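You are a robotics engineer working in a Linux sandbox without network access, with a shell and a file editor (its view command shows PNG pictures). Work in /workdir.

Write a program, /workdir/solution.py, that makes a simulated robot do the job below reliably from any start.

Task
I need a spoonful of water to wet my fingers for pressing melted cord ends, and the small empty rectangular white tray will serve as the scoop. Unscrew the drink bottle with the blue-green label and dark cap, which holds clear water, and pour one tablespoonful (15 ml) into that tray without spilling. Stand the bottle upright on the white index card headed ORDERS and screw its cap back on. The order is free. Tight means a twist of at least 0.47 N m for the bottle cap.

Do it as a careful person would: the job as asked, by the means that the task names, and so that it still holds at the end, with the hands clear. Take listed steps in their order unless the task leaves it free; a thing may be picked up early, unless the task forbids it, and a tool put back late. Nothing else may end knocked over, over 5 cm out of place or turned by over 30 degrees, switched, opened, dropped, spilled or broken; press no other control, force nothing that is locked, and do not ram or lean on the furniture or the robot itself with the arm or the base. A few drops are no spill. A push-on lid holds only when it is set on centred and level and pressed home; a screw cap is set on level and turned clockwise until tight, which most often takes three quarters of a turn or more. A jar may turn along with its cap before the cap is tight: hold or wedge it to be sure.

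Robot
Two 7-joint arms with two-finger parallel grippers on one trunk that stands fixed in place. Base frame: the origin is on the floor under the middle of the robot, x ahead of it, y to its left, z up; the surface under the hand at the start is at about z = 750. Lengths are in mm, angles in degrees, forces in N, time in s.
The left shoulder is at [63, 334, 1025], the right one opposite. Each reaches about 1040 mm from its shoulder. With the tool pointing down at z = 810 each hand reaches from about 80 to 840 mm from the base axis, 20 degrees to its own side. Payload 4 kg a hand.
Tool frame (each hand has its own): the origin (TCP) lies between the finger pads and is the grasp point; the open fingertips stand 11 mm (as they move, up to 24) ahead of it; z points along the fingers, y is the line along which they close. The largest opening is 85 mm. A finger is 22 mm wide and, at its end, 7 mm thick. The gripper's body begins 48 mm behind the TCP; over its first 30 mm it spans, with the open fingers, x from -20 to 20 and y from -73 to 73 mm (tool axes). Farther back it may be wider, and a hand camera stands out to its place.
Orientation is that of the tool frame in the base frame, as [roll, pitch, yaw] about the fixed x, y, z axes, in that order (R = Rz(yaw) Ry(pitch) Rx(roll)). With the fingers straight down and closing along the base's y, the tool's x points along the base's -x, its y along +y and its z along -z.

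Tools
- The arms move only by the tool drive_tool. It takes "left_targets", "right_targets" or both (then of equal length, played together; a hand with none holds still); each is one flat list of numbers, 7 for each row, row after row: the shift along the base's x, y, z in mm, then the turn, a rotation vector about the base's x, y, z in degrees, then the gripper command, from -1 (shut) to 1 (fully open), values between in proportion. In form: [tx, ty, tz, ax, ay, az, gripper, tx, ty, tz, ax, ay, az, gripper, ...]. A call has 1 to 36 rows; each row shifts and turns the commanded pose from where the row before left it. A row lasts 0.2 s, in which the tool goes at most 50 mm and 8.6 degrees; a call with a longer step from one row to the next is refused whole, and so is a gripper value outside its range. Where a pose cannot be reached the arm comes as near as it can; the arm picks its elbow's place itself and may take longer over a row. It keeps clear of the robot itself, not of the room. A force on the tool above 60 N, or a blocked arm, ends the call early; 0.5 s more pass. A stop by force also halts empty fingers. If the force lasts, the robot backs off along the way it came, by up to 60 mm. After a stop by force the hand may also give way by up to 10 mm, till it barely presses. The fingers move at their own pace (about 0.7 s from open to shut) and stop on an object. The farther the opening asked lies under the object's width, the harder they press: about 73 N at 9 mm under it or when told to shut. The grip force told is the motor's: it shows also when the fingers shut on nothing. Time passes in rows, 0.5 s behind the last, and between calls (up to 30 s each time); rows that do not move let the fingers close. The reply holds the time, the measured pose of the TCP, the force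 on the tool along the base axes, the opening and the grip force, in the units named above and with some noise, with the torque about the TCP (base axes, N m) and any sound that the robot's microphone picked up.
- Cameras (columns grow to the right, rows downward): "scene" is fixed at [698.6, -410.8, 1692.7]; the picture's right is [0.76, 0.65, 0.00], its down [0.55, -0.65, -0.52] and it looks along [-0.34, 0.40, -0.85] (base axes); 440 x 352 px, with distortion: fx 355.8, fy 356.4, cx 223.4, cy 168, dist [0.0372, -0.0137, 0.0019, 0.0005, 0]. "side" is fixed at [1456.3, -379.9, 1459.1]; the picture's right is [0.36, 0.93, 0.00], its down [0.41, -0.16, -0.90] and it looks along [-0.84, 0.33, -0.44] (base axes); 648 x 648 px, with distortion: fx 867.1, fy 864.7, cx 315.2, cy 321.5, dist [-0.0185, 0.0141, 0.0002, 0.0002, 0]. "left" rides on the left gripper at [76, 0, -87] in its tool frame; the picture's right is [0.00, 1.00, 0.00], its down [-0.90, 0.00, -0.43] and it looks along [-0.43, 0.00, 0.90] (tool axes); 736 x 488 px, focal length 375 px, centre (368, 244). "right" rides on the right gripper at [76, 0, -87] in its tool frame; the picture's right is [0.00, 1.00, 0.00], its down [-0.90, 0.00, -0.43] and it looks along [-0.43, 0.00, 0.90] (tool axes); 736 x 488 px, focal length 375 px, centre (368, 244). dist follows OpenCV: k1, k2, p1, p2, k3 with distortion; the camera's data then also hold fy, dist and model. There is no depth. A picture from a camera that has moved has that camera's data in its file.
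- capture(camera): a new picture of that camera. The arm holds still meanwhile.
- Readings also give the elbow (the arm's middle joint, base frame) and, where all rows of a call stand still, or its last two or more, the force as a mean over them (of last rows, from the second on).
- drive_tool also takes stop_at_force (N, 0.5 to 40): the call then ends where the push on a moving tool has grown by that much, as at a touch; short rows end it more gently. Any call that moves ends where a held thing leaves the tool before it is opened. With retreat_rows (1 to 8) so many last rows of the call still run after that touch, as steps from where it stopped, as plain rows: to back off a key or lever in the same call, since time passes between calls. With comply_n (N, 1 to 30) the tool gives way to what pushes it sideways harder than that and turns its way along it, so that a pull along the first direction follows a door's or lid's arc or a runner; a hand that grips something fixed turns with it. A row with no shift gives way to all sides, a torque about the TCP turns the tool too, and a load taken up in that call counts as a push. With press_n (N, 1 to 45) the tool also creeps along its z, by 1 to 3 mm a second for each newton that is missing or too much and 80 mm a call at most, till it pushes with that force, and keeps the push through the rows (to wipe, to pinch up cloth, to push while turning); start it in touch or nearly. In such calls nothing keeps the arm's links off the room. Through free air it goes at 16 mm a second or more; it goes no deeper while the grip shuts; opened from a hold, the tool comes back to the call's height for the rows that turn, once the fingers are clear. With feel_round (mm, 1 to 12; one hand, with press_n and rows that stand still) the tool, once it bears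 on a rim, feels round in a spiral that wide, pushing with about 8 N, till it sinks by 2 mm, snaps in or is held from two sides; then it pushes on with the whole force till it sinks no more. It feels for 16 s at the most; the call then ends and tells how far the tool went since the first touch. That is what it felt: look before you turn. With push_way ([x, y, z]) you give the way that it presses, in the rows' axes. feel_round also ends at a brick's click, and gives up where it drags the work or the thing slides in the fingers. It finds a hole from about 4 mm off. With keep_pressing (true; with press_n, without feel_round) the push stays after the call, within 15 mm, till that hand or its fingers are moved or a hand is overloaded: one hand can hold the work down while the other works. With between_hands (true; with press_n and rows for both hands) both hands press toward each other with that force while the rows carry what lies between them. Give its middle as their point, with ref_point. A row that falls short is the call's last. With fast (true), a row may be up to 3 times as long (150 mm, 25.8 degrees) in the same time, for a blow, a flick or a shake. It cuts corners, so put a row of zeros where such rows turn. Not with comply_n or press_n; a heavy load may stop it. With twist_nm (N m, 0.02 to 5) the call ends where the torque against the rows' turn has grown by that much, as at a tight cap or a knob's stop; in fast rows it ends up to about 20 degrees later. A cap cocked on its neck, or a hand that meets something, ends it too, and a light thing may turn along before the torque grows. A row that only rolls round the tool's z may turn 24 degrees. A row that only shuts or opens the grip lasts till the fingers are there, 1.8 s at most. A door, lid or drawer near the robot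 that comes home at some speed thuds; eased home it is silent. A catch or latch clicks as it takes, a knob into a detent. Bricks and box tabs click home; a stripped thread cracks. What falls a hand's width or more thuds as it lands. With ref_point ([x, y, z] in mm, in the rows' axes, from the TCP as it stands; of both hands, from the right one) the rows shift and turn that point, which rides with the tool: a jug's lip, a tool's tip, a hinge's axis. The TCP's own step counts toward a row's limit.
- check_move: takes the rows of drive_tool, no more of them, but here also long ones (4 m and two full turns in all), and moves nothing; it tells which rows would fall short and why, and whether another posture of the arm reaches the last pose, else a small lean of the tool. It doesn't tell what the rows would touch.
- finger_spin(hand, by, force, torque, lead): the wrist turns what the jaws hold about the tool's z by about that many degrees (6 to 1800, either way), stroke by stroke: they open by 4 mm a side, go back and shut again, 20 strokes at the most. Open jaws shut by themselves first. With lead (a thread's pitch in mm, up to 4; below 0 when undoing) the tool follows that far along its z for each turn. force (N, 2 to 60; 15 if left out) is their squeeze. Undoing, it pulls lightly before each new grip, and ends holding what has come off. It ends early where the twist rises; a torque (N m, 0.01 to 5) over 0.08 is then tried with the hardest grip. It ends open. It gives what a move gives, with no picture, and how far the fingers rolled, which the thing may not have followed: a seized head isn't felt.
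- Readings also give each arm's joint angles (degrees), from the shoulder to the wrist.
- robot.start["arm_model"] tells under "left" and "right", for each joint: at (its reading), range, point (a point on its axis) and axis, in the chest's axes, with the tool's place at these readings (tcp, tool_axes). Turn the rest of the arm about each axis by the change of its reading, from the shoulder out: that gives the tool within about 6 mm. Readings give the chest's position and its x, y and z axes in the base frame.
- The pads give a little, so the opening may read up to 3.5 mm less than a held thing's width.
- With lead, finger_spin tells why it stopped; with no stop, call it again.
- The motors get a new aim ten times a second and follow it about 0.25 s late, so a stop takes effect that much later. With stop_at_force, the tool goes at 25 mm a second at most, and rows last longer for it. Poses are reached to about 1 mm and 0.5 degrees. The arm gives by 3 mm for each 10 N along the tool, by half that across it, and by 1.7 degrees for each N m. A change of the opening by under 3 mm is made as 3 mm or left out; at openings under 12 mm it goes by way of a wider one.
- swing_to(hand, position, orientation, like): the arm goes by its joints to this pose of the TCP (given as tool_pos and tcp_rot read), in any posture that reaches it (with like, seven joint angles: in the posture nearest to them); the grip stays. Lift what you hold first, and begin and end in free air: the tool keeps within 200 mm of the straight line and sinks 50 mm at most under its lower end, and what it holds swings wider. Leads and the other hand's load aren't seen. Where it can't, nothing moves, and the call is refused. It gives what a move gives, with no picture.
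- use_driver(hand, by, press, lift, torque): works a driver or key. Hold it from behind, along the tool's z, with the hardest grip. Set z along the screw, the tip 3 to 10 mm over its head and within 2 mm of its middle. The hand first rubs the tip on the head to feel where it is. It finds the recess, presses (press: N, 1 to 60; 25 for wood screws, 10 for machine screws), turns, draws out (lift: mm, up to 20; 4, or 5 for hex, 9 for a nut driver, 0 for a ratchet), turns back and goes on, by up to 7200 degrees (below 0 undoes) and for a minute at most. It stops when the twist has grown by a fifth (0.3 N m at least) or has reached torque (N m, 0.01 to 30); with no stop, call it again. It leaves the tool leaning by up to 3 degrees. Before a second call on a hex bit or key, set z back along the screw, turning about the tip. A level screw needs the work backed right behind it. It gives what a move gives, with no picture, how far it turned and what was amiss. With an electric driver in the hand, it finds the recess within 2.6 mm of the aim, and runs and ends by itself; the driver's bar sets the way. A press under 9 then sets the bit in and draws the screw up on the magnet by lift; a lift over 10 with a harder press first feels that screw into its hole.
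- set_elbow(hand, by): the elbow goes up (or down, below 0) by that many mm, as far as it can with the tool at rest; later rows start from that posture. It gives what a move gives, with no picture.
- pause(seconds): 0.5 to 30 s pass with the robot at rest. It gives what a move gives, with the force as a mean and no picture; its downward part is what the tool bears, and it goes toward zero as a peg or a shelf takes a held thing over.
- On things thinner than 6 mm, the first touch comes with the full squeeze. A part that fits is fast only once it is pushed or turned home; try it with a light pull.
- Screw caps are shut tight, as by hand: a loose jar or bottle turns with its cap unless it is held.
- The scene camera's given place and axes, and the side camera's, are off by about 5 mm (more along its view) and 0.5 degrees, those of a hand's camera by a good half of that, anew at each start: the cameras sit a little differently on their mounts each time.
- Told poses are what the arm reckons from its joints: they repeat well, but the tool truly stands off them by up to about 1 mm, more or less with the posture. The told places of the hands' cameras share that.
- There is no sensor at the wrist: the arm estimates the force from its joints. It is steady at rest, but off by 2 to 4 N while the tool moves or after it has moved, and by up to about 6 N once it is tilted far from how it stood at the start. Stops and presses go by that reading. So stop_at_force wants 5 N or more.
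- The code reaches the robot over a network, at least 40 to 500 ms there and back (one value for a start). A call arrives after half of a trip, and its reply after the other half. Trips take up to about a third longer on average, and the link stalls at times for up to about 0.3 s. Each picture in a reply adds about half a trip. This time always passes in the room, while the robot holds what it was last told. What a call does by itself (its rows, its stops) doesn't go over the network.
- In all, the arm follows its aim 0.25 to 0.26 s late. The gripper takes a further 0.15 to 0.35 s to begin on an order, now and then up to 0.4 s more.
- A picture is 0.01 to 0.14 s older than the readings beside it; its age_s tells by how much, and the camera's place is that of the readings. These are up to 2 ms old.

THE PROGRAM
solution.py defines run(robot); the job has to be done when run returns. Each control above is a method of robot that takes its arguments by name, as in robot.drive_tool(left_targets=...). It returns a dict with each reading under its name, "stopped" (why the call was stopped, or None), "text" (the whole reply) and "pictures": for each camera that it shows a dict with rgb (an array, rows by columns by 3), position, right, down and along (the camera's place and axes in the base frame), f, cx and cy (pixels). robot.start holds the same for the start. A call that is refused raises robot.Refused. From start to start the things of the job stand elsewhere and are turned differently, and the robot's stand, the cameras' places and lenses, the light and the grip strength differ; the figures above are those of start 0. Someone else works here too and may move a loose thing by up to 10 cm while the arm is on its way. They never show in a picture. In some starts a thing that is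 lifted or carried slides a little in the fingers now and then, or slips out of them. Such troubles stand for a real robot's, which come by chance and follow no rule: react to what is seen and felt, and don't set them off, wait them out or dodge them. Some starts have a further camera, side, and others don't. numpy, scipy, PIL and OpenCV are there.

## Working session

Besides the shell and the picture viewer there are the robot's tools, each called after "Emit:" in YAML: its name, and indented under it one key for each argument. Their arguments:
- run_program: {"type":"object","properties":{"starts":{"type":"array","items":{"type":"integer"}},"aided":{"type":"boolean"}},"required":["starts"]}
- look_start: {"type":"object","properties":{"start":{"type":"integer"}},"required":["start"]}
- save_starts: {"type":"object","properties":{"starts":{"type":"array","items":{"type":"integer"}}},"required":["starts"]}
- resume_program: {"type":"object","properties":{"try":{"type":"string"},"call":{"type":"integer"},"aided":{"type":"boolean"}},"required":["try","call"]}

Start 0 reads:
t: 0.0
left_tool_pos: [358.6, 115.6, 1170.1]
left_tcp_rot: [-180.0, 0.1, -180.0]
left_wrist_force: [0.0, 0.0, 0.0]
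left_moment: [0.0, 0.0, 0.0]
left_width: 85.2
left_gripper_force: 0.1
left_joint angles: [34.4, 7.5, -1.4, 75.6, 0.2, 96.8, 144.3]
left_elbow: [108.2, 303.0, 1442.1]
right_tool_pos: [398.1, -230.4, 1099.9]
right_tcp_rot: [179.9, 0.0, 180.0]
right_wrist_force: [0.0, 0.0, 0.0]
right_moment: [0.0, 0.0, 0.0]
right_width: 85.2
right_gripper_force: 0.1
right_joint angles: [-42.9, 27.4, -90.7, 89.3, 27.4, 90.8, 132.6]
right_elbow: [190.0, -466.9, 1400.9]
chest position: [0.0, 0.0, 1024.8]
chest axes: [[1.0, 0.0, 0.0], [0.0, 1.0, 0.0], [0.0, 0.0, 1.0]]
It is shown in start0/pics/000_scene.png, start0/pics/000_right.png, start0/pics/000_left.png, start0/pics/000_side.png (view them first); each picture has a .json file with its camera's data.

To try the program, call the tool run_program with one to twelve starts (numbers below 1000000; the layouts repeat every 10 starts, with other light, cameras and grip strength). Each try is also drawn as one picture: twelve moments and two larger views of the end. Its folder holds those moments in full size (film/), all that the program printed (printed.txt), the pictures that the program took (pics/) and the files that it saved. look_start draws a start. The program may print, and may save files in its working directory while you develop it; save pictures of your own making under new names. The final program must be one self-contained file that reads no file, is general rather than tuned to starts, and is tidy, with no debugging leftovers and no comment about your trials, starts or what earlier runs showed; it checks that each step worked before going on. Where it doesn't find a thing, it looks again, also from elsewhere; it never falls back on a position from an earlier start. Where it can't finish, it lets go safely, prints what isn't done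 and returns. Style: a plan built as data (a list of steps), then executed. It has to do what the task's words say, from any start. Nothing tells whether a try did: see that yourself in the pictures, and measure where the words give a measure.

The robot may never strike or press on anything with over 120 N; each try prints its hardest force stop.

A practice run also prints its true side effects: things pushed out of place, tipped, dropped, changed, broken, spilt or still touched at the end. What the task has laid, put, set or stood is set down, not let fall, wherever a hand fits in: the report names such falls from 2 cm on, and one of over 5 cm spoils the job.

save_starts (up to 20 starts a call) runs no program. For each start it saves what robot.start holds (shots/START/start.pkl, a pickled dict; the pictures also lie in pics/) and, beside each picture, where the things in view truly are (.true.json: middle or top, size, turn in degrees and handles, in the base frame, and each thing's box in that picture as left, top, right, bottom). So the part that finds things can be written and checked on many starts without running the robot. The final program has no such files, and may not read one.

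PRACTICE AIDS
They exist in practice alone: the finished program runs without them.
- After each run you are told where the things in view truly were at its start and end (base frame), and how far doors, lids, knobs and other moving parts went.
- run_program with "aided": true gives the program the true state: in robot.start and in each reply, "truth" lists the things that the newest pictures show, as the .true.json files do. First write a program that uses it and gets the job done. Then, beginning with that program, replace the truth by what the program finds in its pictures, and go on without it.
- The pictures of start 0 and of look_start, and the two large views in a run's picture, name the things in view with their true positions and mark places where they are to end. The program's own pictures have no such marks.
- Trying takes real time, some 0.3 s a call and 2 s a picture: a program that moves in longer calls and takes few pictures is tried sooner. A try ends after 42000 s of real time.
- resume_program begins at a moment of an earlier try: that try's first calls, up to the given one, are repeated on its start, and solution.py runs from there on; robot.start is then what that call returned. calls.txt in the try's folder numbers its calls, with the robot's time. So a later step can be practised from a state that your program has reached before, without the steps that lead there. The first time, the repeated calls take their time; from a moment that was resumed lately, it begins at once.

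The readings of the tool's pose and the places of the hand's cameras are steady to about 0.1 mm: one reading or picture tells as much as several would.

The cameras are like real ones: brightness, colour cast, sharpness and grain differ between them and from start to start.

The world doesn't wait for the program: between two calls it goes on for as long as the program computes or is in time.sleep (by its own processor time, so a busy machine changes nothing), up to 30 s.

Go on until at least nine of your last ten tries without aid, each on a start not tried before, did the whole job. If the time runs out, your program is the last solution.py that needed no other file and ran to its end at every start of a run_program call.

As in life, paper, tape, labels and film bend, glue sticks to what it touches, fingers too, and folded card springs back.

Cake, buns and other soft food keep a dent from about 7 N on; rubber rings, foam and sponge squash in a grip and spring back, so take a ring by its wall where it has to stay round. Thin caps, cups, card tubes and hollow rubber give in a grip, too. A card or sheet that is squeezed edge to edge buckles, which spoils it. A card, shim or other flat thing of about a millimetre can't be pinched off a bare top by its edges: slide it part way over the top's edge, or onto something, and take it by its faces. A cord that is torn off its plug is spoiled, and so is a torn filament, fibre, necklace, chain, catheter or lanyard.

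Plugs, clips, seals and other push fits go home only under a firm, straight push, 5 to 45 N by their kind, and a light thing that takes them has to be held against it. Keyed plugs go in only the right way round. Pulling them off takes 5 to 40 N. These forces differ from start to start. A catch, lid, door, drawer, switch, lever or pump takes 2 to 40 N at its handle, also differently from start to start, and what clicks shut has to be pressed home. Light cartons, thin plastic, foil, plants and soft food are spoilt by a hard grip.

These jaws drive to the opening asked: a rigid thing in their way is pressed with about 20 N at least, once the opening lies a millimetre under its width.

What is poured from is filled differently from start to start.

```bash
cd /workdir; ls -laR . | head -50; cat start0/pics/*.json; nproc; free -g; python3 -V
```

```text
.:
total 16
drwxr-xr-x  4 agent agent 4096 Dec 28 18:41 .
drwxr-xr-x 22 root  root  4096 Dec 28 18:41 ..
drwxr-xr-x  2 agent agent 4096 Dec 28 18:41 pics
drwxr-xr-x  3 agent agent 4096 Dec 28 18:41 start0

./pics:
total 8
drwxr-xr-x 2 agent agent 4096 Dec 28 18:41 .
drwxr-xr-x 4 agent agent 4096 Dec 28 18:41 ..

./start0:
total 12
drwxr-xr-x 3 agent agent 4096 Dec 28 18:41 .
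drwxr-xr-x 4 agent agent 4096 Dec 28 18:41 ..
drwxr-xr-x 2 agent agent 4096 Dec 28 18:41 pics

./start0/pics:
total 1844
drwxr-xr-x 2 agent agent   4096 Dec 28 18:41 .
drwxr-xr-x 3 agent agent   4096 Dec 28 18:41 ..
-rw-r--r-- 1 agent agent    193 Jan  1  1970 000_left.json
-rw-r--r-- 1 agent agent 527592 Jan  1  1970 000_left.png
-rw-r--r-- 1 agent agent    193 Jan  1  1970 000_right.json
-rw-r--r-- 1 agent agent 520317 Jan  1  1970 000_right.png
-rw-r--r-- 1 agent agent    271 Jan  1  1970 000_scene.json
-rw-r--r-- 1 agent agent 253580 Jan  1  1970 000_scene.png
-rw-r--r-- 1 agent agent    274 Jan  1  1970 000_side.json
-rw-r--r-- 1 agent agent 553462 Jan  1  1970 000_side.png
{"position": [281.2, 115.4, 1256.0], "right": [-0.0009, 1.0, 0.0003], "down": [0.9022, 0.0007, 0.4313], "along": [0.4313, 0.0007, -0.9022], "f": 375.3, "cx": 368.0, "cy": 244.0, "age_s": 0.014}{"position": [322.2, -229.7, 1186.0], "right": [-0.0008, 1.0, 0.003], "down": [0.9028, -0.0006, 0.4303], "along": [0.4303, 0.003, -0.9028], "f": 375.3, "cx": 368.0, "cy": 244.0, "age_s": 0.016}{"position": [698.6, -410.8, 1692.7], "right": [0.7608, 0.649, 0.0], "down": [0.5546, -0.65, -0.5195], "along": [-0.3372, 0.3953, -0.8544], "f": 355.8, "cx": 223.4, "cy": 168.0, "fy": 356.4, "dist": [0.0372, -0.0137, 0.0019, 0.0005, 0], "model": "radial", "age_s": 0.101}{"position": [1456.3, -379.9, 1459.1], "right": [0.3628, 0.9319, 0.0], "down": [0.4134, -0.161, -0.8962], "along": [-0.8351, 0.3252, -0.4437], "f": 867.1, "cx": 315.2, "cy": 321.5, "fy": 864.7, "dist": [-0.0185, 0.0141, 0.0002, 0.0002, 0], "model": "radial", "age_s": 0.098}2
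               total        used        free      shared  buff/cache   available
Mem:               3           0           3           0           0           3
Swap:              0           0           0
Python 3.13.15
```

View /workdir/start0/pics/000_scene.png

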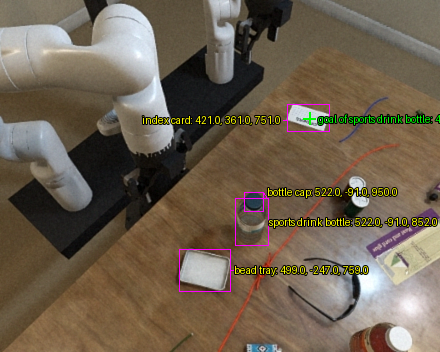

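View /workdir/start0/pics/000_right.png

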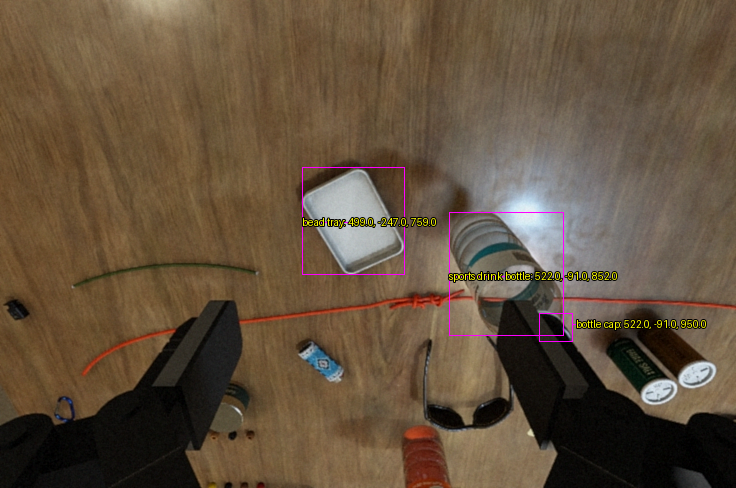

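View /workdir/start0/pics/000_left.png

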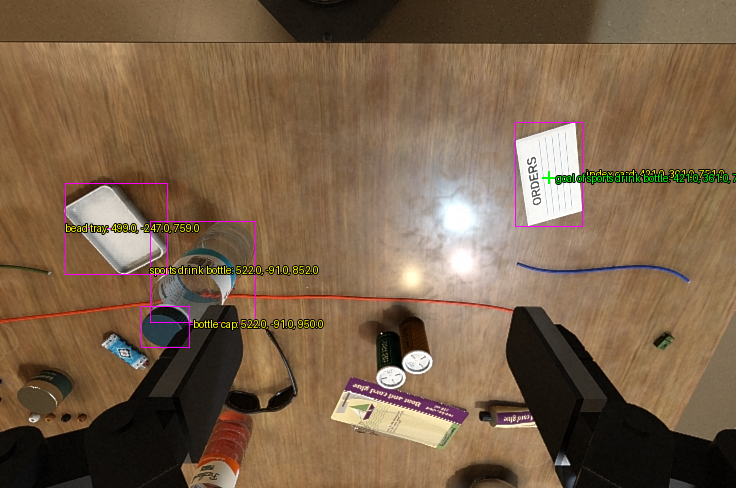

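View /workdir/start0/pics/000_side.png

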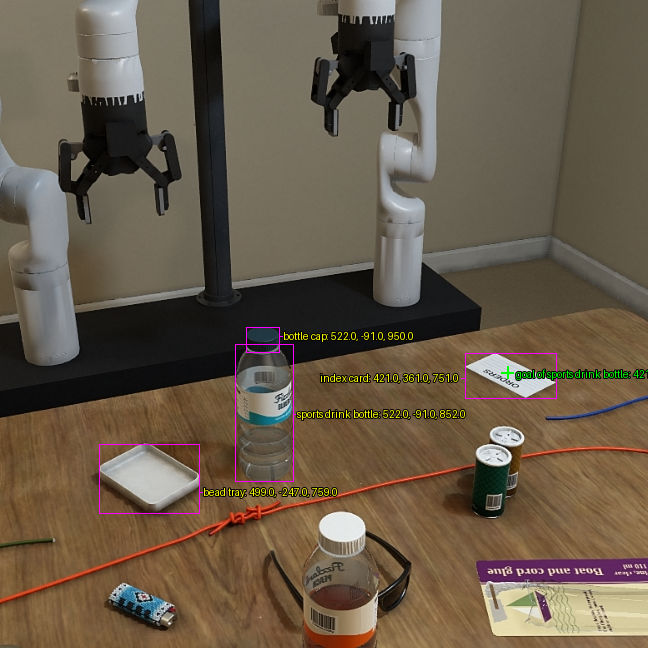

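Emit:
save_starts:
  starts: [0,1,2,3,4,5,6,7,8,9,10,11,12,13,14,15,16,17,18,19]

```text
shots/0: start.pkl, pics/000_scene.true.json, pics/000_right.true.json, pics/000_left.true.json, pics/000_side.true.json
shots/1: start.pkl, pics/000_scene.true.json, pics/000_right.true.json, pics/000_left.true.json, pics/000_side.true.json
shots/2: start.pkl, pics/000_scene.true.json, pics/000_right.true.json, pics/000_left.true.json, pics/000_side.true.json
shots/3: start.pkl, pics/000_scene.true.json, pics/000_right.true.json, pics/000_left.true.json, pics/000_side.true.json
shots/4: start.pkl, pics/000_scene.true.json, pics/000_right.true.json, pics/000_left.true.json, pics/000_side.true.json
shots/5: start.pkl, pics/000_scene.true.json, pics/000_right.true.json, pics/000_left.true.json, pics/000_side.true.json
shots/6: start.pkl, pics/000_scene.true.json, pics/000_right.true.json, pics/000_left.true.json, pics/000_side.true.json
shots/7: start.pkl, pics/000_scene.true.json, pics/000_right.true.json, pics/000_left.true.json, pics/000_side.true.json
shots/8: start.pkl, pics/000_scene.true.json, pics/000_right.true.json, pics/000_left.true.json, pics/000_side.true.json
shots/9: start.pkl, pics/000_scene.true.json, pics/000_right.true.json, pics/000_left.true.json, pics/000_side.true.json
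shots/10: start.pkl, pics/000_scene.true.json, pics/000_right.true.json, pics/000_left.true.json, pics/000_side.true.json
shots/11: start.pkl, pics/000_scene.true.json, pics/000_right.true.json, pics/000_left.true.json, pics/000_side.true.json
shots/12: start.pkl, pics/000_scene.true.json, pics/000_right.true.json, pics/000_left.true.json, pics/000_side.true.json
shots/13: start.pkl, pics/000_scene.true.json, pics/000_right.true.json, pics/000_left.true.json, pics/000_side.true.json
shots/14: start.pkl, pics/000_scene.true.json, pics/000_right.true.json, pics/000_left.true.json, pics/000_side.true.json
shots/15: start.pkl, pics/000_scene.true.json, pics/000_right.true.json, pics/000_left.true.json, pics/000_side.true.json
shots/16: start.pkl, pics/000_scene.true.json, pics/000_right.true.json, pics/000_left.true.json, pics/000_side.true.json
shots/17: start.pkl, pics/000_scene.true.json, pics/000_right.true.json, pics/000_left.true.json, pics/000_side.true.json
shots/18: start.pkl, pics/000_scene.true.json, pics/000_right.true.json, pics/000_left.true.json, pics/000_side.true.json
shots/19: start.pkl, pics/000_scene.true.json, pics/000_right.true.json, pics/000_left.true.json, pics/000_side.true.json
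```

```bash
cd /workdir; ls -R shots/0; cat shots/0/pics/000_side.true.json; echo; cat shots/0/pics/000_left.true.json; python3 -c "
import pickle, pprint
d=pickle.load(open('shots/0/start.pkl','rb'))
for k,v in d.items():
    if k=='pictures':
        for c,p in v.items():
            print(c,{a:(b if a!='rgb' else b.shape) for a,b in p.items()})
    else: print(k); pprint.pprint(v,width=200)
"; pip list 2>/dev/null
```

```text
shots/0:
pics
start.pkl

shots/0/pics:
000_left.json
000_left.png
000_left.true.json
000_right.json
000_right.png
000_right.true.json
000_scene.json
000_scene.png
000_scene.true.json
000_side.json
000_side.png
000_side.true.json
{"time_s": 0.0, "things": [{"name": "sports drink bottle", "centre": [522.0, -91.0, 852.0], "size": [74.0, 74.0, 204.0], "yaw": 133.0, "tilt": 0, "foot_top_z": [750.0, 954.0], "box": [235, 344, 293, 481]}, {"name": "bead tray", "centre": [499.0, -247.0, 759.0], "size": [120.0, 85.0, 18.0], "yaw": -153.0, "tilt": 0, "foot_top_z": [750.0, 768.0], "box": [99, 444, 199, 513]}, {"name": "index card", "centre": [421.0, 361.0, 751.0], "size": [127.0, 76.0, 2.0], "yaw": -162.0, "tilt": 0, "foot_top_z": [750.0, 752.0], "box": [465, 353, 556, 398]}, {"name": "bottle cap", "centre": [522.0, -91.0, 950.0], "size": [41.0, 41.0, 15.0], "yaw": 133.0, "tilt": 0, "foot_top_z": [942.0, 957.0], "box": [246, 327, 279, 352]}]}
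{"time_s": 0.0, "things": [{"name": "sports drink bottle", "centre": [522.0, -91.0, 852.0], "size": [74.0, 74.0, 204.0], "yaw": 133.0, "tilt": 0, "foot_top_z": [750.0, 954.0], "box": [150, 221, 255, 322]}, {"name": "bead tray", "centre": [499.0, -247.0, 759.0], "size": [120.0, 85.0, 18.0], "yaw": -153.0, "tilt": 0, "foot_top_z": [750.0, 768.0], "box": [65, 183, 167, 274]}, {"name": "index card", "centre": [421.0, 361.0, 751.0], "size": [127.0, 76.0, 2.0], "yaw": -162.0, "tilt": 0, "foot_top_z": [750.0, 752.0], "box": [515, 122, 582, 226]}, {"name": "bottle cap", "centre": [522.0, -91.0, 950.0], "size": [41.0, 41.0, 15.0], "yaw": 133.0, "tilt": 0, "foot_top_z": [942.0, 957.0], "box": [141, 306, 189, 347]}]}stopped
None
text
('t: 0.0\n'
 'left_tool_pos: [358.6, 115.6, 1170.1]\n'
 'left_tcp_rot: [-180.0, 0.1, -180.0]\n'
 'left_wrist_force: [0.0, 0.0, 0.0]\n'
 'left_moment: [0.0, 0.0, 0.0]\n'
 'left_width: 85.2\n'
 'left_gripper_force: 0.1\n'
 'left_joint angles: [34.4, 7.5, -1.4, 75.6, 0.2, 96.8, 144.3]\n'
 'left_elbow: [108.2, 303.0, 1442.1]\n'
 'right_tool_pos: [398.1, -230.4, 1099.9]\n'
 'right_tcp_rot: [179.9, 0.0, 180.0]\n'
 'right_wrist_force: [0.0, 0.0, 0.0]\n'
 'right_moment: [0.0, 0.0, 0.0]\n'
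 'right_width: 85.2\n'
 'right_gripper_force: 0.1\n'
 'right_joint angles: [-42.9, 27.4, -90.7, 89.3, 27.4, 90.8, 132.6]\n'
 'right_elbow: [190.0, -466.9, 1400.9]\n'
 'chest position: [0.0, 0.0, 1024.8]\n'
 'chest axes: [[1.0, 0.0, 0.0], [0.0, 1.0, 0.0], [0.0, 0.0, 1.0]]')
t
0.0
left_tool_pos
[358.6, 115.6, 1170.1]
left_tcp_rot
[-180.0, 0.1, -180.0]
left_wrist_force
[0.0, 0.0, 0.0]
left_moment
[0.0, 0.0, 0.0]
left_width
85.2
left_gripper_force
0.1
left_joint angles
[34.4, 7.5, -1.4, 75.6, 0.2, 96.8, 144.3]
left_elbow
[108.2, 303.0, 1442.1]
right_tool_pos
[398.1, -230.4, 1099.9]
right_tcp_rot
[179.9, 0.0, 180.0]
right_wrist_force
[0.0, 0.0, 0.0]
right_moment
[0.0, 0.0, 0.0]
right_width
85.2
right_gripper_force
0.1
right_joint angles
[-42.9, 27.4, -90.7, 89.3, 27.4, 90.8, 132.6]
right_elbow
[190.0, -466.9, 1400.9]
chest position
[0.0, 0.0, 1024.8]
chest axes
[[1.0, 0.0, 0.0], [0.0, 1.0, 0.0], [0.0, 0.0, 1.0]]
scene {'position': array([ 698.6, -410.8, 1692.7]), 'right': array([0.7608, 0.649 , 0.    ]), 'down': array([ 0.5546, -0.65  , -0.5195]), 'along': array([-0.3372,  0.3953, -0.8544]), 'f': 355.8, 'cx': 223.4, 'cy': 168.0, 'fy': 356.4, 'dist': array([ 0.0372, -0.0137,  0.0019,  0.0005,  0.    ]), 'model': 'radial', 'age_s': 0.101, 'rgb': (352, 440, 3)}
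right {'position': array([ 322.2, -229.7, 1186. ]), 'right': array([-8.e-04,  1.e+00,  3.e-03]), 'down': array([ 9.028e-01, -6.000e-04,  4.303e-01]), 'along': array([ 0.4303,  0.003 , -0.9028]), 'f': 375.3, 'cx': 368.0, 'cy': 244.0, 'age_s': 0.016, 'rgb': (488, 736, 3)}
left {'position': array([ 281.2,  115.4, 1256. ]), 'right': array([-9.e-04,  1.e+00,  3.e-04]), 'down': array([9.022e-01, 7.000e-04, 4.313e-01]), 'along': array([ 4.313e-01,  7.000e-04, -9.022e-01]), 'f': 375.3, 'cx': 368.0, 'cy': 244.0, 'age_s': 0.014, 'rgb': (488, 736, 3)}
side {'position': array([1456.3, -379.9, 1459.1]), 'right': array([0.3628, 0.9319, 0.    ]), 'down': array([ 0.4134, -0.161 , -0.8962]), 'along': array([-0.8351,  0.3252, -0.4437]), 'f': 867.1, 'cx': 315.2, 'cy': 321.5, 'fy': 864.7, 'dist': array([-0.0185,  0.0141,  0.0002,  0.0002,  0.    ]), 'model': 'radial', 'age_s': 0.098, 'rgb': (648, 648, 3)}
arm_model
{'left': {'at': [34.36, 7.54, -1.42, 75.56, 0.22, 96.78, 144.25],
          'axis': [[0.0, 0.0, -1.0], [0.5644, 0.8255, 0.0], [0.1084, -0.0741, 0.9913], [0.5845, 0.8114, -0.0033], [0.8057, -0.58, 0.1201], [0.5842, 0.8116, 0.0006], [0.002, -0.0007, -1.0]],
          'point': [[60.0, 330.0, -128.4], [63.0, 334.4, 0.0], [89.4, 324.1, 208.6], [108.5, 303.4, 417.1], [272.7, 177.3, 442.2], [358.0, 115.7, 454.9], [358.2, 115.4, 287.5]],
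          'range': [[-175.0, 175.0], [-126.0, 126.0], [-175.0, 175.0], [2.0, 145.0], [-175.0, 175.0], [-117.0, 117.0], [-175.0, 175.0]],
          'slides': [False, False, False, False, False, False, False],
          'tcp': [358.5, 115.4, 145.4],
          'tool_axes': [[-1.0, 0.0, -0.002], [0.0, 1.0, -0.0007], [0.002, -0.0007, -1.0]]},
 'right': {'at': [-42.9, 27.39, -90.72, 89.31, 27.36, 90.84, 132.56],
           'axis': [[0.0, 0.0, 1.0], [0.6807, 0.7325, 0.0], [-0.337, 0.3132, -0.8879], [-0.6589, 0.5951, 0.4601], [-0.6765, -0.7362, -0.0165], [-0.7364, 0.6766, 0.0006], [-0.0008, -0.0018, 1.0]],
           'point': [[60.0, -330.0, -128.4], [56.3, -333.9, 0.0], [122.9, -404.5, 186.8], [189.6, -466.6, 376.5], [326.4, -309.4, 382.9], [398.0, -231.2, 384.6], [398.0, -230.8, 217.2]],
           'range': [[-175.0, 175.0], [-126.0, 126.0], [-175.0, 175.0], [2.0, 145.0], [-175.0, 175.0], [-117.0, 117.0], [-175.0, 175.0]],
           'slides': [False, False, False, False, False, False, False],
           'tcp': [398.1, -230.6, 75.1],
           'tool_axes': [[-1.0, 0.0002, -0.0008], [0.0002, 1.0, 0.0018], [0.0008, 0.0018, -1.0]]}}
```

```bash
cd /workdir; python3 -c "
import pickle, json, glob
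for s in range(20):
    d=pickle.load(open(f'shots/{s}/start.pkl','rb'))
    th={}
    for f in glob.glob(f'shots/{s}/pics/*.true.json'):
        for t in json.load(open(f))['things']:
            th.setdefault(t['name'],t).setdefault('cams',[]).append(f.split('_')[-1][:-10])
    print(s, list(d['pictures']), d['left_tool_pos'], d['right_tool_pos'], d['chest position'], d['left_tcp_rot'], d['right_tcp_rot'])
    for n,t in sorted(th.items()): print('    ',n,t['centre'],t['size'],t['yaw'],t['foot_top_z'],t['cams'])
    print('    ', {c:(p['rgb'].shape,round(p['f']), p['position'].round().tolist()) for c,p in d['pictures'].items()})
"; python3 -c "
import numpy, scipy, cv2, PIL; print(numpy.__version__, scipy.__version__, cv2.__version__, PIL.__version__)
import importlib
for m in ['matplotlib','skimage','sklearn','mujoco','torch','numba']:
    try: importlib.import_module(m); print(m,'ok')
    except Exception as e: print(m,'no')
"
```

```text
0 ['scene', 'right', 'left', 'side'] [358.6, 115.6, 1170.1] [398.1, -230.4, 1099.9] [0.0, 0.0, 1024.8] [-180.0, 0.1, -180.0] [179.9, 0.0, 180.0]
     bead tray [499.0, -247.0, 759.0] [120.0, 85.0, 18.0] -153.0 [750.0, 768.0] ['side', 'scene', 'right', 'left']
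     bottle cap [522.0, -91.0, 950.0] [41.0, 41.0, 15.0] 133.0 [942.0, 957.0] ['side', 'scene', 'right', 'left']
     index card [421.0, 361.0, 751.0] [127.0, 76.0, 2.0] -162.0 [750.0, 752.0] ['side', 'scene', 'right', 'left']
     sports drink bottle [522.0, -91.0, 852.0] [74.0, 74.0, 204.0] 133.0 [750.0, 954.0] ['side', 'scene', 'right', 'left']
     {'scene': ((352, 440, 3), 356, [699.0, -411.0, 1693.0]), 'right': ((488, 736, 3), 375, [322.0, -230.0, 1186.0]), 'left': ((488, 736, 3), 375, [281.0, 115.0, 1256.0]), 'side': ((648, 648, 3), 867, [1456.0, -380.0, 1459.0])}
1 ['scene', 'right', 'left', 'side'] [383.0, 253.6, 1150.5] [437.1, -141.7, 1097.5] [0.1, -0.0, 1024.7] [180.0, 0.0, 179.9] [-180.0, 0.0, 180.0]
     bead tray [332.0, -115.0, 759.0] [120.0, 85.0, 18.0] 159.0 [750.0, 768.0] ['side', 'scene', 'right', 'left']
     bottle cap [520.0, 50.0, 950.0] [41.0, 41.0, 15.0] -57.0 [942.0, 957.0] ['side', 'scene', 'right', 'left']
     index card [452.0, 343.0, 751.0] [127.0, 76.0, 2.0] -115.0 [750.0, 752.0] ['side', 'scene', 'right', 'left']
2.3.5 1.16.1 4.12.0 12.3.0
matplotlib no
skimage no
sklearn no
mujoco ok
torch no
numba noTraceback (most recent call last):
  File "<string>", line 10, in <module>
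    for n,t in sorted(th.items()): print('    ',n,t['centre'],t['size'],t['yaw'],t['foot_top_z'],t['cams'])
                                                              ~^^^^^^^^
KeyError: 'size'
```

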